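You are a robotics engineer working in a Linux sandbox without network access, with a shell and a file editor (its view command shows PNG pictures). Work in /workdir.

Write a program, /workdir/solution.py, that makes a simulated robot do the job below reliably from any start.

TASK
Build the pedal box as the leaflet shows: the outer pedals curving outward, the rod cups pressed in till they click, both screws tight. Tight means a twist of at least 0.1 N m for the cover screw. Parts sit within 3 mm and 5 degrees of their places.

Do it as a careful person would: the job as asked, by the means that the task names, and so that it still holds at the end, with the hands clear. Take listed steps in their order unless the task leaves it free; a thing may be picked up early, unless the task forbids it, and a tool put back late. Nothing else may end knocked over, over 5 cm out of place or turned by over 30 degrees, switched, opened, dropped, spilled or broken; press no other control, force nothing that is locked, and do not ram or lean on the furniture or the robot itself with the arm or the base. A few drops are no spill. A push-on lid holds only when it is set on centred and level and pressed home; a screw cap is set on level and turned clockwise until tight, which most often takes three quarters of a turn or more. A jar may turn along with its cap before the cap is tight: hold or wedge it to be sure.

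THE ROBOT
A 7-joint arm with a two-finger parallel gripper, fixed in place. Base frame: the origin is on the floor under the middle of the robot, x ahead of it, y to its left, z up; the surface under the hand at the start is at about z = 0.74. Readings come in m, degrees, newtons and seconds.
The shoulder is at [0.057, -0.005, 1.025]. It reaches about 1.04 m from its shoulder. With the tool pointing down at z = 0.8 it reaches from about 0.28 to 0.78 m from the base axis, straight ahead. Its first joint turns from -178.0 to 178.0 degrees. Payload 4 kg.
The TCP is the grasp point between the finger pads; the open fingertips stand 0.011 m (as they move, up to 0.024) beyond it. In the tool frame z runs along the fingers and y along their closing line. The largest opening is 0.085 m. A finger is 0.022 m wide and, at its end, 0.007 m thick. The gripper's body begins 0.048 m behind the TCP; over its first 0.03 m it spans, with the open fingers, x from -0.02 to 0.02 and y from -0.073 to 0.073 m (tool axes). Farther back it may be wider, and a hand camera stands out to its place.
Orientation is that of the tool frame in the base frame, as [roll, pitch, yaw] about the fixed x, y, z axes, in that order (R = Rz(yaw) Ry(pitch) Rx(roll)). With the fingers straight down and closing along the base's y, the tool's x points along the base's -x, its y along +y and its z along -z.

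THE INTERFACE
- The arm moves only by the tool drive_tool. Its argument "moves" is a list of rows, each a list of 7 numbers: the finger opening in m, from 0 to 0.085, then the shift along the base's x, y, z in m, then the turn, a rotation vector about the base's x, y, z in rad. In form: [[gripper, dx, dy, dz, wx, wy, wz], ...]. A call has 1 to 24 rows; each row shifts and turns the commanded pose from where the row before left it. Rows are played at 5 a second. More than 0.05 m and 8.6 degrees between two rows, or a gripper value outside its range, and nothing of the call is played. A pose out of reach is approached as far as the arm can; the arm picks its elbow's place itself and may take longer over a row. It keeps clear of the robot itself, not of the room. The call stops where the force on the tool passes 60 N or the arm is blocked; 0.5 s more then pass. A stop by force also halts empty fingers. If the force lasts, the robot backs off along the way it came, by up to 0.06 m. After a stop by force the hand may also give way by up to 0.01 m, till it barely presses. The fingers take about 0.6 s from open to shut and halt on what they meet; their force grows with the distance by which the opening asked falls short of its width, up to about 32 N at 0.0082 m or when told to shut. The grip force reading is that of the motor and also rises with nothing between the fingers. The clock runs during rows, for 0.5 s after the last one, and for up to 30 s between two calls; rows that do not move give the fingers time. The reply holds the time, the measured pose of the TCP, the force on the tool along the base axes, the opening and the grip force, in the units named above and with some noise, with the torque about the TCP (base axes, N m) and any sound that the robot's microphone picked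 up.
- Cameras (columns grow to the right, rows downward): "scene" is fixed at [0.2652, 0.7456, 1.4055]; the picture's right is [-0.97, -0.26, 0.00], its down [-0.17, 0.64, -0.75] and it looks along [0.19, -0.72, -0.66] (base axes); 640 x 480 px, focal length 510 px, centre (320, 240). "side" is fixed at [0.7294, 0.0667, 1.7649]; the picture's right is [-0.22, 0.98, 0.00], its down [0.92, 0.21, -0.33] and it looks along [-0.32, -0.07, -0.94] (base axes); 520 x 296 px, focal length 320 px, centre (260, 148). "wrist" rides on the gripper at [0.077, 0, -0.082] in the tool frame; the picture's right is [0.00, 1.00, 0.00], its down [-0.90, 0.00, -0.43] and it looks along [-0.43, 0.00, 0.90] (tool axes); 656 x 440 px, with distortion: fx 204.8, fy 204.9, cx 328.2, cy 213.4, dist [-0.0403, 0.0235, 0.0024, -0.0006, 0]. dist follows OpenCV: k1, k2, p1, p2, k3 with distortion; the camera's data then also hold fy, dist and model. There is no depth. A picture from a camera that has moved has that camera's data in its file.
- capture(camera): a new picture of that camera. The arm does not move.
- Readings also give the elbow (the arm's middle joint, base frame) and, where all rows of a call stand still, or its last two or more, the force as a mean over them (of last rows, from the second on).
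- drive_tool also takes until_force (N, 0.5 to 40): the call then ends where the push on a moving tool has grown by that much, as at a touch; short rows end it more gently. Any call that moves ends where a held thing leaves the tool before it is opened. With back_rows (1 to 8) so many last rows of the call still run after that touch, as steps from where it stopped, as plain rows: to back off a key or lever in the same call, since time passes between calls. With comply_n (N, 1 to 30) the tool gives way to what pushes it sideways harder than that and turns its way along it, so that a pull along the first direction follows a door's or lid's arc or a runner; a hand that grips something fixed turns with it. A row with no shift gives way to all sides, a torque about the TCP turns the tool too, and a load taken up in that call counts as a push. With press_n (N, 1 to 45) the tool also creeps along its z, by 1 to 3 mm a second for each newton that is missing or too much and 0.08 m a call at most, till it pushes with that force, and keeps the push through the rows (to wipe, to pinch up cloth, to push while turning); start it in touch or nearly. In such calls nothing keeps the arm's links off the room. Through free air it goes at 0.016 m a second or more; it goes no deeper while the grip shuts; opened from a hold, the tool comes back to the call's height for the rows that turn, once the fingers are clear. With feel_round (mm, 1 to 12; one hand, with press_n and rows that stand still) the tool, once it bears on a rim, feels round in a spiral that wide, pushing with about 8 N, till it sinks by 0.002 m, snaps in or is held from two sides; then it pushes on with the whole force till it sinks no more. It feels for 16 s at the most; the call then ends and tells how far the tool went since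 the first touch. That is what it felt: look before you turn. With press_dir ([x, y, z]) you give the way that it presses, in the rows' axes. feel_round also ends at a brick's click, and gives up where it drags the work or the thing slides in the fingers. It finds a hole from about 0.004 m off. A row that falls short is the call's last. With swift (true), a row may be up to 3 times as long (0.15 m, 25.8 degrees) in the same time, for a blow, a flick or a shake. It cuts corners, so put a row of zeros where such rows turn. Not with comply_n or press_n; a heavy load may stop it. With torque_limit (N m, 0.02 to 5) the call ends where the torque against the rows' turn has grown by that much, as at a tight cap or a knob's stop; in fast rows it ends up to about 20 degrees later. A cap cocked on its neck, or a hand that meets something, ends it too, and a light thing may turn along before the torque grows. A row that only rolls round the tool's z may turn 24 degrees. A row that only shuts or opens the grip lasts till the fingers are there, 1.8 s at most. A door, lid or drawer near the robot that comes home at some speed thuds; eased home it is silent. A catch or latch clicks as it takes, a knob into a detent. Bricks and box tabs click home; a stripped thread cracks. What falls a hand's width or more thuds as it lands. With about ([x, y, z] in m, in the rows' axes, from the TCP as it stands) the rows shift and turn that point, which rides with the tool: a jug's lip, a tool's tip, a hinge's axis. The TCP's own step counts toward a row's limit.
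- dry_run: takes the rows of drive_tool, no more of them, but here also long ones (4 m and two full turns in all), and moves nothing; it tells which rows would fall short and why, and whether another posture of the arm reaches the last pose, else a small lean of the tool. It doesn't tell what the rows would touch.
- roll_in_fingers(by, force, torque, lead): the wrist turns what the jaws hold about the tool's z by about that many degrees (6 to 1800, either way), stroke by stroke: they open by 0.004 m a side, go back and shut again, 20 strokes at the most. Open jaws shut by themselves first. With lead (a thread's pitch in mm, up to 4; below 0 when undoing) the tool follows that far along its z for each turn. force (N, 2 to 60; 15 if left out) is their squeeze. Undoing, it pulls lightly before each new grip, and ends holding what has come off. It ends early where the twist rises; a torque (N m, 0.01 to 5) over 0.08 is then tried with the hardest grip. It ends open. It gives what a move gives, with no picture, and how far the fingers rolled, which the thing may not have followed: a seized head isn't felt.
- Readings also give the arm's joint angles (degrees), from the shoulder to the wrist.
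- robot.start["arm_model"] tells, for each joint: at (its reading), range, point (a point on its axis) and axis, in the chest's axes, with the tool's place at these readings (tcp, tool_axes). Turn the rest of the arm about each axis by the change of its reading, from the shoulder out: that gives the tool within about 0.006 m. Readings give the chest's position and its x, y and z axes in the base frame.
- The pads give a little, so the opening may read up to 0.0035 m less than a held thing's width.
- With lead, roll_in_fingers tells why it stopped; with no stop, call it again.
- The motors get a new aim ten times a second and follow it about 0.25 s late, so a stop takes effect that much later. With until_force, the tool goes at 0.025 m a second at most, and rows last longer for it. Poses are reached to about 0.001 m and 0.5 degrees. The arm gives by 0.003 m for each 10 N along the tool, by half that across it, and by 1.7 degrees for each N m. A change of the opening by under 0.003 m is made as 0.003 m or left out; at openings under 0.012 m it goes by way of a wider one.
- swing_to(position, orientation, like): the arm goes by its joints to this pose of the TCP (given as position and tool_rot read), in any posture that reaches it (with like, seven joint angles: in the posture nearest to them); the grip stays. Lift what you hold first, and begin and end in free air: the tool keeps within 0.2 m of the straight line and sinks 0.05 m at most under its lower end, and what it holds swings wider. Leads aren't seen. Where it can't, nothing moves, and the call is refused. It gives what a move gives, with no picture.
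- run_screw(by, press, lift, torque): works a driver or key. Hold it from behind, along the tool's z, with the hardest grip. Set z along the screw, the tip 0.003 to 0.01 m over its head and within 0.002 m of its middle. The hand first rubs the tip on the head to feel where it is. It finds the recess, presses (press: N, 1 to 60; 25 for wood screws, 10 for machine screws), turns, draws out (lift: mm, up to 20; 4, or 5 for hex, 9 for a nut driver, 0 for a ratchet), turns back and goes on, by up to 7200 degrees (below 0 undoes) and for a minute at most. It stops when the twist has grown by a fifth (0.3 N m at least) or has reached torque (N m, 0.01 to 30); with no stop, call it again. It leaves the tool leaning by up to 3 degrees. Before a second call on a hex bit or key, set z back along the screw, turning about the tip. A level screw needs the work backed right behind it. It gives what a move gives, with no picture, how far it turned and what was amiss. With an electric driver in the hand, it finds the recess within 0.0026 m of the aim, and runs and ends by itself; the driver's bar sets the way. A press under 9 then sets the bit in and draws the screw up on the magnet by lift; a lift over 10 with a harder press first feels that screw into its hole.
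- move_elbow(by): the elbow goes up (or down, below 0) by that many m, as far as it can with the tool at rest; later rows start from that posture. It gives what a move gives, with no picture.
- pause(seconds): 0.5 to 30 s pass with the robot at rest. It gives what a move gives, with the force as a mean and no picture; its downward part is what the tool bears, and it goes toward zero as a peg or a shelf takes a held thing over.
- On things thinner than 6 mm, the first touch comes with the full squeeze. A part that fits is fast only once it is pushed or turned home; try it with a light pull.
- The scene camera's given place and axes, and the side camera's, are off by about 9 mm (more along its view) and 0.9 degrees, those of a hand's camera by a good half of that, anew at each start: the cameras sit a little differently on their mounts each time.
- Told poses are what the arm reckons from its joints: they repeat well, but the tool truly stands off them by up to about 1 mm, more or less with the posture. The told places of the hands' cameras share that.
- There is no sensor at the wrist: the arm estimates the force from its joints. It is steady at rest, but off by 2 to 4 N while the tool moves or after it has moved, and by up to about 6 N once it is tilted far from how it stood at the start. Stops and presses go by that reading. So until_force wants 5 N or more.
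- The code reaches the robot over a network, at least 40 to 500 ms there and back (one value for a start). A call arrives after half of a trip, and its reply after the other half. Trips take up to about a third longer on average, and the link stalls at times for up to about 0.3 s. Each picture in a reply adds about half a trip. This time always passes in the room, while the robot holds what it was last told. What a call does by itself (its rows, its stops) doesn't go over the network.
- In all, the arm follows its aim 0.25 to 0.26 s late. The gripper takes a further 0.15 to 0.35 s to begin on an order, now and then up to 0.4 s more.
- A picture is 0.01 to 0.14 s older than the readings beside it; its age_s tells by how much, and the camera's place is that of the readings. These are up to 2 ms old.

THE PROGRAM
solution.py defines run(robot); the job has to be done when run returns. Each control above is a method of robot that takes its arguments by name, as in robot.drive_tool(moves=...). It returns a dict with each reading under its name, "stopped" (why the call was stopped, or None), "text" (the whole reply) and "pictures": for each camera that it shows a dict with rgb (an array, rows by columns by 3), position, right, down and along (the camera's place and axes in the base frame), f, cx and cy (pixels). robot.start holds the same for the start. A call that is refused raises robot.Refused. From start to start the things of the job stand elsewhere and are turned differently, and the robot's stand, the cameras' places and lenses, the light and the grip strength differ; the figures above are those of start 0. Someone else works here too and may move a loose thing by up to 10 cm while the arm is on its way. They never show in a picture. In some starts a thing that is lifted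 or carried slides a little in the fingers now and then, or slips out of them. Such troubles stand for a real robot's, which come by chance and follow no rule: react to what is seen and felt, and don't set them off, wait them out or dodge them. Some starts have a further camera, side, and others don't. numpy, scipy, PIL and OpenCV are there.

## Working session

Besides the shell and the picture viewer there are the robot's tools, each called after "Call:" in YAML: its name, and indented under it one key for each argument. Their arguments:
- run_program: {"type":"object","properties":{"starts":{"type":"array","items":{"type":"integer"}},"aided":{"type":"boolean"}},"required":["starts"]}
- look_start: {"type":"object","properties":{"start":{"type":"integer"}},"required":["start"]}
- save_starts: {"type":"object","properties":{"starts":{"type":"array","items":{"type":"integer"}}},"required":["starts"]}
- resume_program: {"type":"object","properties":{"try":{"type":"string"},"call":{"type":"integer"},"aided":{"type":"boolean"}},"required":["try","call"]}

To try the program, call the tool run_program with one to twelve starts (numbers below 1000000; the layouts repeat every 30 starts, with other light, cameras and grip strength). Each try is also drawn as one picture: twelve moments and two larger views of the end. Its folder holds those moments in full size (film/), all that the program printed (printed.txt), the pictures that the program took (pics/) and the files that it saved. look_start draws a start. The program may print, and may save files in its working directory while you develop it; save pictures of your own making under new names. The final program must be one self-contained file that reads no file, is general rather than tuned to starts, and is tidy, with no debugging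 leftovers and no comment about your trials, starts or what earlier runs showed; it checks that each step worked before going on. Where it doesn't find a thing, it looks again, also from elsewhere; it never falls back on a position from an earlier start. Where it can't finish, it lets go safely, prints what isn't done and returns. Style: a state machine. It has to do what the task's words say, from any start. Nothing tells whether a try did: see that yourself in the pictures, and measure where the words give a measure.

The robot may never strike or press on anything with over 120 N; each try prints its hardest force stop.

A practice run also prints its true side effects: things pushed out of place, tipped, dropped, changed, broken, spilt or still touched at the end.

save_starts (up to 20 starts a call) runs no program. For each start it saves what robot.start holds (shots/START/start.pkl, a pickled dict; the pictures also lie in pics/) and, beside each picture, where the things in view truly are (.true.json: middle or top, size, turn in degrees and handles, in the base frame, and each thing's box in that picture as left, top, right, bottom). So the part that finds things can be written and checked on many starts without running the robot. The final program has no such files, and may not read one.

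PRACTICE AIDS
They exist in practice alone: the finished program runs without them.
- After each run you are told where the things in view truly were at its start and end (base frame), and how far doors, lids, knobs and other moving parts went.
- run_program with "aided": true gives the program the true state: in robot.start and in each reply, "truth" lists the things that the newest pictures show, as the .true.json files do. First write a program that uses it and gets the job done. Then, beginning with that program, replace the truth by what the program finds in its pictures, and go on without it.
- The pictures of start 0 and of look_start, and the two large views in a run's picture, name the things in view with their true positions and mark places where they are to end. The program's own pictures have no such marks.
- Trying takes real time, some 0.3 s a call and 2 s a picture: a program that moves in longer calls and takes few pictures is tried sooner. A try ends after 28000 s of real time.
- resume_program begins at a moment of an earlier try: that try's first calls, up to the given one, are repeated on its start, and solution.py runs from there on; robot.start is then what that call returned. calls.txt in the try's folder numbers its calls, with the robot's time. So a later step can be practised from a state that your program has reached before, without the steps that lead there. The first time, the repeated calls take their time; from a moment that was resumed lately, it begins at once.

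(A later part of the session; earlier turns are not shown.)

```bash
cd /workdir; cat dev/m3_fit.py dev/m4_map.py
```

```text
# ---------------------------------------------------------------- fitting shapes to pictures

FLAT = (0.02, 0.02, 0, 0, 0, 0.3)
TUMBLED = (0.005, 0.005, 0.003, 0.3, 0.3, 0.3)
TONE_TABLE = np.array(list(TONES.values()))


def trace(scene, eye, rays):
    """Distance and colour of what the rays meet first among pairs of shape and pose."""
    depth, colour = np.full(len(rays), np.inf), np.zeros(len(rays), int)
    for shape, T in scene:
        shape.cast(T, eye, rays, depth, colour)
    return depth, colour


class Edges:
    """The borders between colours that a shape should show in a view."""

    def __init__(self, view, shape, T, others):
        self.view = view
        points, along, first, second, length = shape.edge_points
        look = apply(inv(T), view.eye) - points
        front, other = (first * look).sum(axis=1) > 0, (second * look).sum(axis=1) > 0
        keep = (front != other) | (front & ((first * second).sum(axis=1) < 0.5))
        keep[keep] = sample(view.open, view.project(apply(T, points[keep]))) > 0
        points, along, length = points[keep], along[keep] @ T[:3, :3].T, length[keep, 0]
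        rays = apply(T, points) - view.eye
        distance = np.linalg.norm(rays, axis=1)
        across = np.cross(rays / distance[:, None], along) + 1e-9
        nudges = np.array([-1.6, -0.15, 0.15, 1.6])[:, None, None] / view.focal[0]
        depth, colour = (v.reshape(4, -1) for v in trace(
            [(shape, T), *others], view.eye, unit(unit(rays) + nudges * unit(across)).reshape(-1, 3)))
        keep = (colour[0] == colour[1]) & (colour[1] != colour[2]) & (colour[2] == colour[3])
        keep &= depth[1:3].max(axis=0) > distance - 0.0015
        self.points, self.colours = points[keep], colour[1:3, keep]
        self.weight = (length * np.linalg.norm(across, axis=1) * view.focal[0] / distance)[keep]
        world = apply(T, self.points)
        pixels = view.project(world)
        tangent = unit(view.project(world + 1e-4 * along[keep]) - pixels + 1e-12)
        self.normal = tangent[:, ::-1] * (-1, 1)
        self.normal *= np.sign(((view.project(world + 1e-4 * across[keep]) - pixels) * self.normal).sum(axis=1))[:, None]

    def search(self, T, reach):
        """Look up to `reach` pixels across each border for the step between its two colours."""
        pixels = self.view.project(apply(T, self.points))
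        offsets = np.arange(-reach - 1, reach + 1.1, 0.5)
        lines = pixels[:, None] + offsets[:, None] * self.normal[:, None]
        tones = sample(self.view.tones, lines)
        change = TONE_TABLE[self.colours[1]] - TONE_TABLE[self.colours[0]]
        change = unit(change - 0.75 * change.mean(axis=1, keepdims=True))
        rise = np.einsum("nkc,nc->nk", tones[:, 2:] - tones[:, :-2], change)
        rise *= sample(self.view.open, lines[:, 1:-1])
        peaks = (rise[:, 1:-1] >= rise[:, :-2]) & (rise[:, 1:-1] > rise[:, 2:])
        best = np.argmax(peaks * rise[:, 1:-1] * np.exp(-(offsets[2:-2] / (reach + 1)) ** 2), axis=1)
        rows = np.arange(len(best))
        a, b, c = (rise[rows, best + k] for k in range(3))
        self.found = peaks[rows, best] & (b > np.where(np.isin(self.colours, (0, COLOURS.index("steel"))).all(axis=0), 0.014, 0.05))
        offset = offsets[best + 2] + 0.25 * (c - a) / np.maximum(2 * b - a - c, 1e-6) * self.found
        self.target = (pixels * self.normal).sum(axis=1) + offset

    def misses(self, world):
        return (self.view.project(world) * self.normal).sum(axis=-1) - self.target


def fit(views, shape, T, slack=FLAT, others=(), axes=np.eye(3), reaches=(6, 3, 2)):
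    """Move a shape till its borders lie on those in the pictures. `slack` tells how far it may be off along and
    about `axes`. Gives the pose and the share of the borders that were found there, or None if too few are in view."""
    basis = np.kron(np.eye(2), axes) * slack
    start, middle, state = T, apply(T, shape.middle), np.zeros(6)
    for reach in reaches:
        borders = [edges for view in views if len((edges := Edges(view, shape, T, others)).points)]
        weight = np.concatenate([edges.weight for edges in borders] + [[]])
        if weight.sum() < 12:
            return T, None
        weight *= min(1, 40 / weight.sum())
        for _ in range(2):
            misses, slopes = [], []
            for edges in borders:
                edges.search(T, reach)
                world = apply(T, edges.points)
                miss = edges.misses(world + 1e-5 * np.eye(4)[:, None, 1:])
                gradient = (miss[1:] - miss[0]).T / 1e-5
                misses.append(miss[0])
                slopes.append(np.c_[gradient, np.cross(world - middle, gradient)] @ basis)
            found = np.concatenate([edges.found for edges in borders])
            misses, slopes, step = np.concatenate(misses), np.concatenate(slopes), np.zeros(6)
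            for scale in np.geomspace(reach / 2, reach / 6, 6):
                trust = found * weight / (1 + ((misses + slopes @ step) / scale) ** 2)
                step = -np.linalg.solve(slopes.T * trust @ slopes + np.eye(6), slopes.T * trust @ misses + state)
            state = state + step
            T = pose(middle) @ twist_pose(basis @ state) @ pose(-middle) @ start
    return T, float(weight[found & (np.abs(misses + slopes @ step) < 1)].sum() / weight.sum())


def calibrate(camera, views, scene):
    """Find the error of the camera's mount, along with the places of shapes that are known to rest on the table."""
    poses = [T for _, T in scene]
    for reach in (6, 4, 3, 2):
        sights = [(k, edges) for k, (shape, _) in enumerate(scene) for view in views
                  if len((edges := Edges(view, shape, poses[k], [(s, T) for (s, _), T in zip(scene, poses) if s is not shape])).points)]
        for k, edges in sights:
            edges.search(poses[k], reach)
        correction = camera.correction

        def misses(x):
            camera.correction = correction @ twist_pose(x[:6])
            moved = [flat_pose(*v[:2], 0, 0) @ T @ pose(R=T[:3, :3].T @ rot(Z, 57 * v[2]) @ T[:3, :3])
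                     for T, v in zip(poses, x[6:].reshape(-1, 3))]
            return moved, np.concatenate([edges.misses(apply(moved[k], edges.points))[edges.found] for k, edges in sights] + [x * 30])

        best = optimize.least_squares(lambda x: misses(x)[1], np.zeros(6 + 3 * len(scene)), loss="cauchy",
                                      f_scale=reach / 5, x_scale=0.001, max_nfev=8)
        poses, rest = misses(best.x)
    return np.median(np.abs(rest))


def nearest(views, T, count):
    """The views that show a place largest."""
    place = T[:3, 3]
    showing = [view for view in views if sample(view.open, view.project(place[None]))[0]]
    return sorted(showing, key=lambda view: np.linalg.norm(view.eye - place))[:count]


# ---------------------------------------------------------------- finding things on the bench

FAMILY = {"black": "black", "grey": "black", "red": "red", "gold": "warm", "wood": "warm", "brown": "warm",
          "green": "green", "lime": "green"}
LAYERS = np.array([0.004, 0.014, 0.022, 0.055])
CELL = 0.002
LEAFLET_SLOPE = 1.6
CORNER = np.array(BENCH)[:, 0]


def lattice(low, high):
    return np.stack(np.meshgrid(*(np.arange(a, b + 1e-6, CELL) for a, b in zip(low, high)), indexing="ij"), axis=-1)


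def some(points):
    return np.random.default_rng(0).permutation(points)[:150]


def gather(field, cells, offsets):
    """The mean of a field over the offsets from each cell."""
    pad = int(np.abs(offsets).max() / CELL) + 1
    padded = np.pad(field, pad)
    strides = np.array(padded.strides) // padded.itemsize
    return padded.ravel()[((cells + pad) @ strides)[:, None] + (offsets / CELL).round().astype(int) @ strides].mean(axis=1)


def disc(radius):
    return cv2.getStructuringElement(cv2.MORPH_ELLIPSE, (2 * radius + 1,) * 2)


def relief(scene, cell):
    """Heights over the table of pairs of shape and pose, on the grid of the bench."""
    heights = np.zeros(bench_grid(cell, 0).shape[:2], np.float32)
    for corners in sorted((apply(T, solid.corners) for shape, T in scene for solid in shape.solids), key=lambda c: c[:, 2].max()):
        outline = ((corners[:, :2] - CORNER)[:, ::-1] / cell * 16).round().astype(np.int32)
        cv2.fillConvexPoly(heights, cv2.convexHull(outline), corners[:, 2].max() - TABLE, shift=4)
    return heights


class Survey:
    """Many views of the bench laid over each other, leaving out what the things in `known` cover."""

    def __init__(self, views, known=()):
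        self.views = views
        self.masks, self.layers = [], {}
        for view in views:
            covered = sum((view.outline(*thing) for thing in known), np.zeros(view.size, np.uint8))
            self.masks.append({name: mask * (cv2.dilate(covered, disc(2)) == 0) for name, mask in view.hues.items()})

    def shares(self, points, *families):
        """For each family of colours, the share of the views that see it at the points."""
        sums = 0
        for view, masks in zip(self.views, self.masks):
            rays, pixels = points - view.eye, view.project(points)
            steep = (rays[..., 2] ** 2 / (rays ** 2).sum(axis=-1)).astype(np.float32)
            sums = sums + np.array([sample(masks[name], pixels) for name in ("lit", *families)]) * steep
        return sums[1:] / (sums[0] + 0.1)

    def layer(self, k, family):
        if k not in self.layers:
            self.layers[k] = dict(zip(self.masks[0], self.shares(bench_grid(CELL, TABLE + LAYERS[k]), *self.masks[0])))
        return self.layers[k][family]

    def flat_guesses(self, shape, rest, anchor, taken, count):
        """Poses on the table at which a shape's patches of colour match best; `anchor` is one of their families."""
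        corners = apply(rest, shape.corners)
        grid = lattice((*corners.min(axis=0)[:2] - 0.012, 0), (*corners.max(axis=0)[:2] + 0.012, 0))[:, :, 0]
        depth, colour = (v.reshape(grid.shape[:2]) for v in trace([(shape, rest)], 50 * Z, unit(grid.reshape(-1, 3) - 50 * Z)))
        family = np.array([FAMILY.get(name, "") for name in COLOURS])[colour]
        layer = np.abs(np.maximum(50 - depth, 0)[..., None] - LAYERS).argmin(axis=-1)
        patches = []
        for k, name in itertools.product(range(len(LAYERS)), ("black", "warm", "green")):
            patch = (family == name) & (layer == k)
            inner = grid[ndimage.binary_erosion(patch)]
            outer = grid[ndimage.binary_dilation(patch, iterations=4) & ~ndimage.binary_dilation(family == name)]
            if min(len(inner), len(outer)) > 40:
                patches.append((self.layer(k, name), some(inner), some(outer)))
                if name == anchor:
                    pivot = inner[np.linalg.norm(inner - inner.mean(axis=0), axis=1).argmin()]
                    cells = np.argwhere((self.layer(k, name) * ~taken)[::2, ::2] > 0.5) * 2
        yaws = np.arange(0, 360, 3)
        scores = np.array([np.mean([gather(field, cells, (inner - pivot) @ R.T) - gather(field, cells, (outer - pivot) @ R.T)
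                                    for field, inner, outer in patches], axis=0) for R in (rot(Z, yaw)[:2] for yaw in yaws)])
        guesses = []
        while len(guesses) < count and scores.size and scores.max() > 0.15:
            i, j = np.unravel_index(scores.argmax(), scores.shape)
            guesses.append(flat_pose(*(CORNER + cells[j] * CELL), yaws[i]) @ pose(-pivot) @ rest)
            scores[:, np.linalg.norm(cells - cells[j], axis=1) * CELL < 0.045] = 0
        return guesses

    def spots(self, family, layers, taken, count):
        """Places of the clearest small blobs of a family of colours."""
        fields = [self.layer(k, family) * ~taken for k in layers]
        score = np.max([cv2.GaussianBlur(f, (0, 0), 2) - 1.3 * cv2.GaussianBlur(f, (0, 0), 8) for f in fields], axis=0)
        cells = np.argwhere((score == cv2.dilate(score, disc(6))) & (score > 0.12))
        return CORNER + CELL * cells[np.argsort(-score[tuple(cells.T)])[:count]]

    def round_guesses(self, shape, family, place, pitches, heights):
        """Poses near a place at which a round shape best fills the room that the views leave for it, and how well."""
        body = lattice(shape.corners.min(axis=0) - 0.005, shape.corners.max(axis=0) + 0.005).reshape(-1, 3)
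        gap = np.min([(body @ solid.planes[:, :3].T + solid.planes[:, 3]).max(axis=1) for solid in shape.solids], axis=0)
        inner, outer = some(body[gap < 0]) - shape.middle, some(body[(gap > 0.001) & (gap < 0.004)]) - shape.middle
        room = lattice((*place - 0.028, TABLE - 0.004), (*place + 0.028, TABLE + 0.044))
        field = self.shares(room, family)[0].clip(0, 1) ** 3 * (room[..., 2] > TABLE)
        cells = np.argwhere((np.linalg.norm(room[..., :2] - place, axis=-1) < 0.009)
                            & (room[..., 2] > TABLE + heights[0]) & (room[..., 2] < TABLE + heights[1]))
        turns = [axis_pose((0, 0, 0), yaw, pitch)[:3, :3] for pitch in pitches for yaw in range(0, 360 if abs(pitch) < 90 else 1, 15)]
        scores = np.array([gather(field, cells, inner @ R.T) - gather(field, cells, outer @ R.T) for R in turns])
        guesses = []
        for i in np.argsort(-scores.max(axis=1)):
            if all(T[:3, 2] @ turns[i][:, 2] < 0.75 for T in guesses):
                guesses.append(pose(room[tuple(cells[scores[i].argmax()])] - turns[i] @ shape.middle, turns[i]))
        return guesses, scores.max()

    def clutter(self, taken):
        """Masks of what else stands on the table besides the `taken` cells, and of what lies short of its near edge."""
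        free = ndimage.binary_opening((self.layer(0, "table") > 0.3) & (self.layer(0, "steel") < 0.7))
        first = cv2.morphologyEx(free.astype(np.uint8), cv2.MORPH_OPEN, disc(10)).argmax(axis=0)
        _, _, column, row = line = cv2.fitLine(np.c_[np.arange(len(first)), first].astype(np.float32), cv2.DIST_WELSCH, 2, 0.01, 0.001)[:, 0]
        beyond = np.arange(len(free))[:, None] < row + 3 + (np.arange(len(first)) - column) * line[1] / line[0]
        labels, count = ndimage.label(~free & ~beyond & ~taken)
        apart = ndimage.distance_transform_edt(~taken) > 6
        clutter = np.zeros(free.shape, np.uint8)
        for k, window in enumerate(ndimage.find_objects(labels), 1):
            cells = np.argwhere((labels[window] == k) & apart[window]) + (window[0].start, window[1].start)
            if len(cells) > 30 and (np.ptp(cells, axis=0).max() > 18 or cells.min(axis=0)[1] == 0):
                cv2.fillConvexPoly(clutter, cv2.convexHull(cells[:, ::-1]), 1)
        return clutter > 0, beyond

    def heights(self, clutter):
        """Upper bounds for the clutter's heights: it ends below the lines of sight that pass on to bare table."""
        heights = np.zeros(clutter.shape, np.float32)
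        cells, bare = np.argwhere(clutter), (~clutter).astype(np.uint8)
        for z in np.arange(0.016, 0.28, 0.012):
            heights[tuple(cells.T)] = z
            points, sights = np.c_[CORNER + cells * CELL, np.full(len(cells), TABLE + z)], 0
            for view, masks in zip(self.views, self.masks):
                if view.eye[2] > TABLE + z + 0.03:
                    landing = view.eye + (points - view.eye) * (view.eye[2] - TABLE) / (view.eye[2] - TABLE - z)
                    sights += sample(masks["table"], view.project(points)) * sample(bare, (landing[:, 1::-1] - CORNER[::-1]) / CELL)
            cells = cells[sights + np.zeros(len(cells)) < 0.9]
        labels, _ = ndimage.label(clutter)
        for k, (_, columns) in enumerate(ndimage.find_objects(labels), 1):
            if (columns.stop - columns.start) * CELL > 0.38:
                leaflet = labels == k
                heights[leaflet] = np.minimum(heights, 0.012 + LEAFLET_SLOPE * CELL * np.cumsum(leaflet, axis=0))[leaflet]
        return heights
```

```bash
cd /workdir; cat dev/m5_world.py dev/lib.py dev/ex.py dev/c1.py dev/t.py
```

```text
# ---------------------------------------------------------------- the things and where they are

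class Kind:
    """A sort of thing. The pads close along `across` on its `contacts` (mm), and then read about `reading`."""

    def __init__(self, name, shape, family, width=0, reading=(0, 0), contacts=(), across=Y, rest=np.eye(4), leans=(0,)):
        self.name, self.shape, self.family = name, shape, family
        self.width, self.reading = width / 1000, np.array(reading) / 1000
        self.contacts, self.across = np.array(contacts) / 1000, across
        self.rest, self.leans = rest, leans
        self.round = len(leans) > 1


def on_axis(*heights):
    return [(0, 0, z) for z in heights]


LEANS = (0, -20, 20, -35, 35, -45, -55)
BOX = Kind("box", box_shape(), "green", 48, (42, 52), [(0, y, z) for y in (9, 26) for z in (26, 42)], X)
COVER = Kind("cover", cover_shape(), "warm", 29, (25, 32), [(x, 0, z) for x in (-6, 6) for z in (36, 50)])
BLOCK = Kind("parts block", Shape(block((-105, 105), (-18, 18), (0.5, 22), "wood")), "warm")
DRIVER = Kind("screwdriver", driver_shape(), "green", 34, (28, 37), on_axis(146, 154, 162),
              rest=axis_pose((0, 0, 0.0066), 0, 3.2), leans=(-55, -50))
PEDALS = [Kind(name, pedal_shape(bend), "warm", 18, (15, 20.5), [(0, y, z) for y in (-48, -36) for z in (4, 10)], X)
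          for name, bend in (("soft pedal", -1), ("middle pedal", 0), ("sustain pedal", 1))]
FELT = Kind("felt", Shape(lathe(((0, 11), (18, 11)), "red")), "red", 22, (13, 23.5), on_axis(11, 15),
            rest=axis_pose((0, 0, 0), 0, 90), leans=LEANS)
CUP = Kind("rod cup", cup_shape(), "black", 18, (9, 20), on_axis(4, 8, 12), rest=axis_pose((0, 0, 0.009), 0, 0), leans=LEANS)
SCREW = Kind("screw", screw_shape(), "steel", 10.5, (8, 12), on_axis(1.3), rest=axis_pose((0, 0, 0.0052), 0, 8), leans=LEANS)
LARGE = [BOX, COVER, BLOCK, DRIVER, *PEDALS]
COUNTS = {**dict.fromkeys(LARGE, 1), FELT: 3, CUP: 3, SCREW: 2}
LOOSE_POSES = {FELT: ((90, 0), (0.007, 0.013)), CUP: (range(-90, 91, 30), (0.007, 0.026)), SCREW: ((8,), (0.003, 0.005))}

FELT_SEATS = [pose((x / 1000, -0.025, 0.010)) for x in LANES]
PEDAL_SEATS = [pose((x / 1000, 0.0175, 0.028)) for x in LANES]
CUP_SEAT = pose((0, 0.058, 0.015))
COVER_SEAT = pose((0, 0, 0.056))
SCREW_SEATS = [pose((x, 0, 0.015)) for x in (-0.116, 0.116)]


class Thing:
    """One thing. Once it is built in, it rides on its `base` at the `seat`."""

    def __init__(self, kind, T):
        self.kind, self.shape = kind, kind.shape
        self.base, self.seat, self.own = None, None, T

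    @property
    def T(self):
        return self.base.T @ self.own if self.base else self.own

    @T.setter
    def T(self, T):
        self.own = inv(self.base.T) @ T if self.base else T

    @property
    def middle(self):
        return apply(self.T, self.shape.middle)

    def build_in(self, base, seat, T):
        self.base, self.seat = base, seat
        self.T = T


class World:
    """What is on the bench."""

    def __init__(self):
        self.things = []
        self.clutter = self.beyond = None

    def all(self, *kinds):
        return [thing for thing in self.things if thing.kind in kinds]

    def one(self, kind):
        if not self.all(kind):
            raise Trouble(f"the {kind.name} is not to be seen")
        return self.all(kind)[0]

    def loose(self, *kinds):
        return [thing for thing in self.all(*kinds) if not thing.base]

    def seated(self, base, seat):
        return next((thing for thing in self.things if thing.base is base and thing.seat is seat), None)

    def missing(self):
        return [kind.name for kind, count in COUNTS.items() if len(self.all(kind)) < count]

    def scene(self, *without, near=None):
        return [(thing.shape, thing.T) for thing in self.things if thing not in without
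                and (near is None or np.linalg.norm(thing.middle - near.middle) < thing.shape.radius + near.shape.radius + 0.06)]

    def footprint(self, margin, *without):
        return cv2.dilate(relief(self.scene(*without), CELL), disc(margin)) > 0

    def refit(self, thing, views, slack=FLAT, reaches=(6, 3, 2), least=0.4):
        """Correct a thing's pose by the views, if they show it there."""
        T, support = fit(views, thing.shape, thing.T, slack, self.scene(thing, near=thing), reaches=reaches)
        if support is None or support < least:
            return False
        thing.T = T
        return True

    def refit_box(self, views):
        """Correct the box's pose, by the cover once that is on."""
        box = self.one(BOX)
        cover = self.seated(box, COVER_SEAT)
        if not cover:
            return self.refit(box, views, least=0.3)
        held = cover.own
        seen = self.refit(cover, views)
        box.T, cover.own = cover.T @ inv(held), held
        return seen

    def find_large(self, views, least):
        """Keep the large things that are where they were, and search for the others."""
        for thing in self.loose(*LARGE):
            close = nearest(views, thing.T, 8)
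            if not (self.refit_box(close) if thing.kind is BOX else self.refit(thing, close, least=least + 0.12)):
                if thing.kind is BOX:
                    self.search(Survey(views), [BOX], least)
                else:
                    self.things.remove(thing)
        survey = Survey(views)
        for kinds in ([BOX], [COVER], [BLOCK], [DRIVER], PEDALS):
            self.search(survey, [kind for kind in kinds if not self.all(kind)], least)

    def search(self, survey, kinds, least):
        known, found = self.all(*kinds), []
        riders = [thing for thing in self.things if known and thing.base]
        taken = self.footprint(2, *known, *riders)
        for kind in kinds:
            for T in survey.flat_guesses(kind.shape, kind.rest, kind.family, taken, 5):
                others = [(thing.shape, T @ inv(known[0].T) @ thing.T) for thing in riders]
                T, support = fit(nearest(survey.views, T, 8), kind.shape, T, FLAT, others, reaches=(8, 4, 2))
                found.append((support or 0, Thing(kind, T)))
        for support, thing in sorted(found, key=lambda pair: -pair[0]):
            if known:
                known[0].T = thing.T
                return
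            if support > least - 0.15 * (thing.kind in (BOX, BLOCK)) and not self.all(thing.kind) and all(
                    np.linalg.norm(thing.middle - other.middle) > 0.03 for other in self.all(*kinds)):
                self.things.append(thing)

    def find_small(self, survey, kind, taken):
        """Search for the loose things of a small kind."""
        pitches, heights = LOOSE_POSES[kind]
        wanted, found = COUNTS[kind] - len(self.all(kind)), []
        for place in survey.spots(kind.family, (0,) if kind is SCREW else (1, 2), taken, wanted + 2) if wanted else ():
            guesses, fill = survey.round_guesses(kind.shape, kind.family, place, pitches, heights)
            views, others = nearest(survey.views, guesses[0], 6), self.scene(near=Thing(kind, guesses[0]))
            T, support = max((fit(views, kind.shape, T, TUMBLED, others, reaches=(3, 2, 2)) if kind is CUP else
                              fit(views, kind.shape, resting(kind, T), FLAT, others, reaches=(3, 2, 2))
                              for T in guesses[:8 if kind is CUP else 4]), key=lambda pair: pair[1] or 0)
            found.append(((support or 0) * fill, Thing(kind, T)))
        for score, thing in sorted(found, key=lambda pair: -pair[0]):
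            if score > 0.36 and len(self.all(kind)) < COUNTS[kind] and all(
                    np.linalg.norm(thing.middle - other.middle) > 0.008 for other in self.all(kind)):
                self.things.append(thing)

    def take_stock(self, views):
        """Find all that is loose anew, and the clutter."""
        self.things = [thing for thing in self.things if thing.base or thing.kind in LARGE]
        self.find_large(views, 0.55)
        pedals = self.loose(*PEDALS)
        survey = Survey(views, self.scene(*pedals))
        for kind in (FELT, CUP):
            self.find_small(survey, kind, self.footprint(1, *self.all(*PEDALS)))
        survey = Survey(views, self.scene())
        clutter, self.beyond = survey.clutter(self.footprint(2))
        self.clutter = survey.heights(clutter)
        self.find_small(survey, SCREW, self.footprint(1) | self.beyond | (cv2.dilate(self.clutter, disc(2)) > 0))


def resting(kind, T):
    """A round thing's pose, set down so that it just touches the table."""
    return shifted(T, (TABLE - apply(T, kind.shape.corners)[:, 2].min()) * Z)
import sys,pickle,glob,os,time
D=os.path.dirname(os.path.abspath(__file__))
for f in sorted(glob.glob(D+'/m[0-9]*_*.py')): exec(compile(open(f).read(),f,'exec'))
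exec(open(D+'/ex.py').read())
np.set_printoptions(precision=4,suppress=True,linewidth=160)
def load(f): return pickle.load(open(f,'rb'))
STARTS=(0,1,2,4,9,12,13,14,23,28)
def survey(st,run='020'):
    s,rs=load(f'{D}/../runs/{run}_start{st}/survey.pkl'); cam=Camera()
    V=[View(cam,r['pictures']['wrist'],r['arm']['gripper_width']) for r in rs]
    M=np.array([inv(Tof(r['arm']))@v.told for r,v in zip(rs,V)])
    cam.mount=pose(M[:,:3,3].mean(0),Rotation.from_matrix(M[:,:3,:3]).mean().as_matrix())
    f=f'{D}/../runs/{run}_start{st}/cal.pkl'
    if os.path.exists(f): cam.correction,cam.hue=load(f)
    truth={}
    for r in rs:
        for t in r['truth']: truth[(t['name'],tuple(t['centre']))]=t
    return s,cam,V,list(truth.values())
def tpose(t):
    T=flat_pose(*t['centre'][:2],t['yaw']); n=t['name']
    if n=='pedal box': return T@pose((0,-.02,0))
    if n.endswith('pedal'): return T@pose(({'sustain':-.0055,'soft':.0055,'sostenuto':0}[n.split()[0]],.05,0))
    if 'driver' in n: return lying(apply(T,[.101,0,.0066]),t['yaw'],3.2)
    return T
KD={'parts block':BLOCK,'pedal box':BOX,'pedal box cover':COVER,'felt buffer':FELT,'sustain pedal':PEDALS[2],'soft pedal':PEDALS[0],'sostenuto pedal':PEDALS[1],'cross screwdriver':DRIVER,'rod cup':CUP,'cover screw':SCREW}
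SH={k:v.shape for k,v in KD.items() if v not in (CUP,SCREW)}
def draw(v,scene,k=3,crop=True,pad=12):
    im=cv2.resize(v.rgb[:,:,::-1],None,fx=k,fy=k,interpolation=cv2.INTER_CUBIC); P=[]
    for i,(sh,T) in enumerate(scene):
        e=Edges(v,sh,T,scene[:i]+scene[i+1:])
        if not len(e.points): continue
        e.search(T,2); px=v.project(apply(T,e.points)); m=e.misses(apply(T,e.points))
        if i==0: P=px
        for p,f,d in zip(px,e.found,m): cv2.circle(im,tuple(((p+.5)*k-.5).round().astype(int).tolist()),1 if k>3 else 0,(0,255,0) if f and abs(d)<1 else (255,0,255),-1)
    if crop and len(P):
        a=np.maximum(0,(P.min(0)-pad)*k).astype(int); b=((P.max(0)+pad)*k).astype(int); im=im[a[1]:b[1],a[0]:b[0]]
    return im
def sheet(ims,w=1500,name='a'):
    rows=[[]]
    for im in ims:
        if rows[-1] and sum(i.shape[1]+2 for i in rows[-1])+im.shape[1]>w: rows.append([])
        rows[-1].append(im[:,:w])
    out=[]
    for r in rows:
        h=max(i.shape[0] for i in r); r=np.hstack([cv2.copyMakeBorder(i,0,h-i.shape[0]+2,0,2,0) for i in r]); out.append(cv2.copyMakeBorder(r,0,0,0,max(0,w+4-r.shape[1]),0)[:,:w+4])
    cv2.imwrite(f'{D}/../tmp/{name}.png',np.vstack(out))
def diff(T,T0): return np.round((T[:3,3]-T0[:3,3])*1000,1),np.round(np.degrees(turn_between(T0,T)),1)
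def cam21():
    x,Mt=load(f'{D}/../runs/004_start21/he.pkl'); cam=Camera(); cam.correction=twist_pose(x); cam.mount=Mt; cam.hue=np.array([.865,1,1.105]); return cam
def vload(f,cam):
    r=load(f'{D}/../runs/{f}.pkl'); return View(cam,r['pictures']['wrist'],r['arm']['gripper_width'])

def compare(w,truth):
    out=[]
    for n,k in KD.items():
        ts=[t for t in truth if t['name']==n]
        for th in w.all(k):
            if k.round and k is not DRIVER: d=min((th.middle-t['centre'] for t in ts),key=np.linalg.norm)
            else: d=th.T[:3,3]-tpose(ts[0])[:3,3]
            if np.linalg.norm(d[:2])>.003: out.append(f'{k.name} {np.round(d*1000).astype(int).tolist()}')
    return out,w.missing()
import pickle, time
MOUNT = pose((0.077,0,-0.082), np.array([[0,1,0],[-0.9021,0,-0.4315],[-0.4315,0,0.9021]]).T)
def Tof(r): return pose(r['position'], Rotation.from_euler('xyz', r['tool_rot'], degrees=True).as_matrix())
class Ex:
    def __init__(s, robot):
        s.r=robot; s.last=robot.start; s.T=Tof(s.last); s.g=0.085
        s.k=Kinematics(robot.start if 'arm_model' in robot.start else pickle.load(open('/workdir/shots/0/start.pkl','rb')))
    def go(s,T=None,g=None,step=0.04,ang=7.5,hold=0,**kw):
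        T=s.T if T is None else T
        if g is not None: s.g=g
        rv=turn_between(s.T,T); d=T[:3,3]-s.T[:3,3]
        n=max(1,int(np.ceil(max(np.linalg.norm(d)/step,np.degrees(np.linalg.norm(rv))/ang))))
        rows=[[s.g,*(d/n),*(rv/n)]]*n+[[s.g,0,0,0,0,0,0]]*hold
        for i in range(0,len(rows),24):
            s.last=s.r.drive_tool(moves=[list(map(float,x)) for x in rows[i:i+24]],**kw)
            if s.last['stopped']: print('STOP',s.last['stopped']); break
        s.T=T
        if s.last['stopped'] or np.linalg.norm(Tof(s.last)[:3,3]-T[:3,3])>0.006 or 'press_n' in kw: s.T=Tof(s.last)
        return s.last
    def swing(s,T):
        b=s.k.best(T)
        if b is None: print('no ik'); return None
        try: s.last=s.r.swing_to(position=T[:3,3].tolist(),orientation=Rotation.from_matrix(T[:3,:3]).as_euler('xyz',degrees=True).tolist(),like=b[1].tolist())
        except s.r.Refused as e: print('refused',e); return None
        s.T=T
        s.want=b[1]
        return s.last
    def err(s,T=None):
        T=s.T if T is None else T
        M=Tof(s.last); return np.round((M[:3,3]-T[:3,3])*1000,1),np.round(np.degrees(turn_between(T,M)),2)
    def show(s,tag=''):
        r=s.last
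        extra=[l for l in r['text'].split('\n') if l.split(':')[0] not in ('time','position','tool_rot','ft_force','torque','gripper_width','finger_force','joint angles','elbow','chest position','chest axes',"joints allow a turn about the tool's z of")]
        print(tag,r['time'],r['position'],r['tool_rot'],'F',r['ft_force'],'M',r['torque'],'w',r['gripper_width'],r['finger_force'],extra)
    def snap(s,name,cam='wrist'):
        r=s.r.capture(camera=cam); r['arm']=s.last
        pickle.dump(r,open(f'{name}.pkl','wb'))
        return r
def cam_view(p,yaw,pitch=0):
    "tool pose with the camera at p, looking down, pitched ahead by pitch"
    R=hand_axes(yaw,pitch-25.56); return pose(np.array(p)-R@MOUNT[:3,3],R)

def exact(a,T,n=2,**kw):
    a.go(T,hold=1,**kw)
    for _ in range(n):
        M=Tof(a.last); e=T[:3,3]-M[:3,3]; w=turn_between(M,T)
        if np.linalg.norm(e)<0.0003 and np.degrees(np.linalg.norm(w))<0.15: break
        a.last=a.r.drive_tool(moves=[[a.g,*e.tolist(),*w.tolist()],[a.g,0,0,0,0,0,0]])
    return a.err(T)
def up(T,h): return shifted(T,[0,0,h])
def high(T,z=0.92): return pose([T[0,3],T[1,3],z],T[:3,:3])
def tipz(w): return 0.011+math.sqrt(.0575**2-(w/2-.0057)**2)-.044
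def lying(shoulder,head,dip=0):
    s=level(head)*math.cos(math.radians(dip))-Z*math.sin(math.radians(dip)); y=np.cross(Z,level(head))
    return pose(shoulder,np.array([np.cross(y,-s),y,-s]).T)
def tilted(C,head,theta,x0,w,clear=0.001):
    R=hand_axes(head+180,-theta); c=C[:3,3]+x0*level(head); c[2]=TABLE+clear
    return pose(c-R@[-0.011,0,tipz(w)],R)
def relocate(a,p,head,q,head2,w,flip=0,z=0.7665,along=0):
    G=pose([*(np.array(p)+along*level(head)[:2]),z],hand_axes(head+flip)); P=pose([*(np.array(q)+along*level(head2)[:2]),z+0.0003],hand_axes(head2+flip))
    a.swing(high(G,.88)); a.go(up(G,.03),g=w+0.012); exact(a,G); a.go(g=0.0,hold=1); a.show('grip')
    a.go(high(G,.88)); a.swing(high(P,.88)); a.go(up(P,.01)); exact(a,P); a.go(g=w+0.012,hold=1); a.go(high(P,.88))
def tr(r,*names): print([(t['name'],t['centre'],t['yaw'],t['tilt']) for t in r['truth'] if any(n in t['name'] for n in names)])
SURVEY=[(0.50,0.32,1.00,270,25),(0.52,-0.03,1.02,270,0),(0.44,-0.2,1.02,180,-10),(0.44,0.03,1.02,180,-10),(0.44,0.26,1.02,180,-10),(0.44,0.48,1.02,190,-10),
 (0.66,0.46,1.03,190,-20),(0.70,0.24,1.03,180,-20),(0.72,0.02,1.03,180,-20),(0.70,-0.2,1.03,170,-20),(0.52,-0.14,1.0,90,30),(0.52,0.2,1.02,90,0),(0.52,0.08,1.03,150,-45)]
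def run(robot):
    a=Ex(robot); out=[]; truth={}
    for i,(x,y,z,yaw,lean) in enumerate(SURVEY):
        R=hand_axes(yaw,lean); T=pose(np.array([x,y,z])-R@MOUNT[:3,3],R)
        if a.swing(T) is None: continue
        a.last=robot.pause(seconds=0.5)
        r=robot.capture(camera='wrist'); r['arm']={k:v for k,v in a.last.items() if k not in('truth','pictures')}; out.append(r)
    pickle.dump((robot.start,out),open('survey.pkl','wb'))
from lib import *
ims=[]
for st in STARTS[int(sys.argv[1]):int(sys.argv[2])]:
    s,cam,V,truth=survey(st); old=cam.correction; cam.correction=np.eye(4)
    w=World(); t0=time.time(); w.find_large(V,.3); t1=time.time(); c=compare(w,truth)[0]
    calibrate(cam,V,[(t.shape,t.T) for t in w.all(BOX,COVER,*PEDALS)]); t2=time.time()
    w.take_stock(V); print(st,np.round([t1-t0,t2-t1,time.time()-t2],1),diff(cam.correction,old)[0],[x for x in c if int(eval(x[x.index('['):])[0]**2+eval(x[x.index('['):])[1]**2)>200],compare(w,truth))
    H=np.maximum(w.clutter,relief(w.scene(),CELL)); ims.append(cv2.applyColorMap((np.sqrt(H/.28)*255).astype(np.uint8),cv2.COLORMAP_TURBO)[::-1,::-1])
    pickle.dump(([(t.kind.name,t.T) for t in w.things],w.clutter,w.beyond),open(f'../runs/020_start{st}/world.pkl','wb'))
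sheet(ims,1700)
```

View /workdir/start0/pics/000_scene.png

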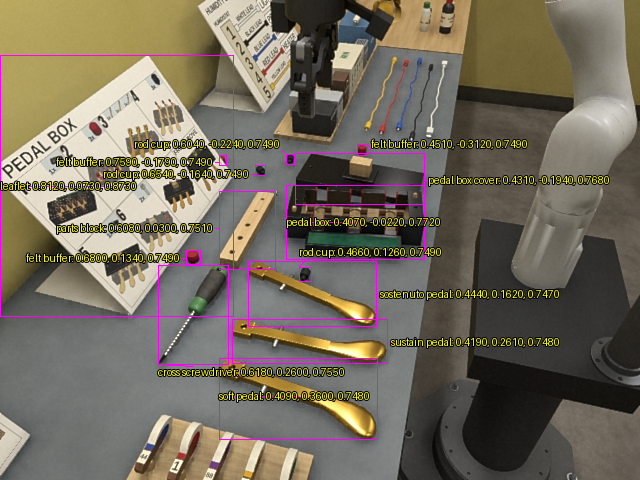

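```bash
cd /workdir; cat tmp/maps.py; ls tmp | head -50; ls runs; cat dev/e8.py dev/e9.py | head -120
```

```text
import pickle,cv2,numpy as np,json,glob,sys
def things(s):
    th={}
    for f in glob.glob(f'shots/{s}/pics/*.true.json'):
        for t in json.load(open(f))['things']:
            th[(t['name'],tuple(t['centre']))]=t
    return list(th.values())
if __name__=='__main__':
  ims=[]
  names=set()
  for s in range(30):
    S=520
    im=np.full((int(.62*S),int(1.1*S),3),200,np.uint8)
    P=lambda x,y:(int((y+0.45)*S),int((x-0.25)*S))
    th=things(s)
    cnt={}
    for t in sorted(th,key=lambda t:-t['size'][0]*t['size'][1]):
        names.add(t['name']);cnt[t['name']]=cnt.get(t['name'],0)+1
        c=t['centre'];a=np.radians(t['yaw']);sx,sy=t['size'][:2]
        col={'pedal box':(30,30,30),'pedal box cover':(90,90,90),'felt buffer':(0,0,255),'rod cup':(255,0,0),'cover screw':(255,0,255),'parts block':(120,180,220),'cross screwdriver':(0,150,0)}.get(t['name'],(0,180,255) if 'pedal' in t['name'] else (255,255,255))
        R=np.array([[np.cos(a),-np.sin(a)],[np.sin(a),np.cos(a)]])
        pts=np.array([P(*(c[:2]+R@[u*sx/2,v*sy/2])) for u,v in((1,1),(1,-1),(-1,-1),(-1,1))])
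        cv2.fillPoly(im,[pts],col)
        if t['name']=='pedal box':
            cv2.line(im,P(*c[:2]),P(*(c[:2]+R@[0,.07])),(0,255,0),3)
        if t['name']=='rod cup' and t['tilt']!=90: cv2.putText(im,str(t['tilt']),P(*c[:2]),0,.5,(255,0,0),1)
    cv2.putText(im,str(s),(5,25),0,1,(0,0,255),2)
    ims.append(im)
    d=pickle.load(open(f'shots/{s}/start.pkl','rb'))
    b=[t for t in th if t['name']=='pedal box']
    print(s,'box',b[0]['centre'] if b else None,b[0]['yaw'] if b else None,'cups',[(t['tilt'],t['centre'][2]) for t in th if t['name']=='rod cup'],'felt',[(t['tilt'],t['centre'][2]) for t in th if t['name']=='felt buffer'],'scr',[(t['tilt'],t['centre'][2]) for t in th if t['name']=='cover screw'],list(d['pictures'])[2:],d['position'], [ (t['centre'],t['yaw']) for t in th if 'driver' in t['name']])
  print(names)
  cv2.imwrite('tmp/m0.png',np.vstack([np.hstack(ims[i*3:i*3+3]) for i in range(5)]))
  cv2.imwrite('tmp/m1.png',np.vstack([np.hstack(ims[i*3:i*3+3]) for i in range(5,10)]))
a.png
b.png
g0.png
g1.png
g2.png
g3.png
m0.png
m1.png
maps.py
sum.py
w0.png
w1.png
003_start0
004_start21
005_start21
006_start0
007_start21
008_start21
009_start21
010_start21
011_start21
012_start21
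013_start21
014_start21
015_start21
016_start21
017_start21
018_start21
019_start0
019_start1
019_start2
019_start3
019_start4
019_start5
020_start0
020_start1
020_start12
020_start13
020_start14
020_start2
020_start23
020_start28
020_start4
020_start9
def run(robot):
    a=Ex(robot); a.g=0.02
    G=pose([0.5137,0.2448,0.8168+0.0243],hand_axes(-120))
    a.swing(high(G,.90)); a.go(up(G,.02),g=0.02); print(exact(a,G)); a.show('at'); a.snap('r0')
    for i in range(4):
        t=time.time()
        a.last=robot.roll_in_fingers(by=1080,force=15,torque=0.15,lead=0.8); a.show('roll'); print(time.time()-t, [k for k in a.last if k not in ('text',)][9:],a.last['stopped']); tr(a.snap(f'r{i+1}'),'screw','cover')
    a.T=Tof(a.last); a.go(high(a.T,.88),g=0.03); tr(a.snap('r9'),'screw','box')
def run(robot):
    a=Ex(robot); a.g=0.02
    a.last=robot.drive_tool(moves=[[0.02,0,0,0.01,0,0,0],[0.02,0,0,0,0,0,0]]); a.T=Tof(a.last)
    G=pose([0.5137,0.2448,0.8110+0.0243],hand_axes(-120))
    a.go(up(G,.01),g=0.02); print(exact(a,G)); a.show('at'); a.snap('r0')
    for i in range(3):
        t=time.time()
        a.last=robot.roll_in_fingers(by=1080,force=15,torque=0.15,lead=0.8); a.show('roll'); print(time.time()-t,a.last['stopped']); tr(a.snap(f'r{i+1}'),'screw','cover')
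        if a.last['stopped']: break
    a.T=Tof(a.last); a.go(high(a.T,.88),g=0.03); tr(a.snap('r9'),'screw','box')
```

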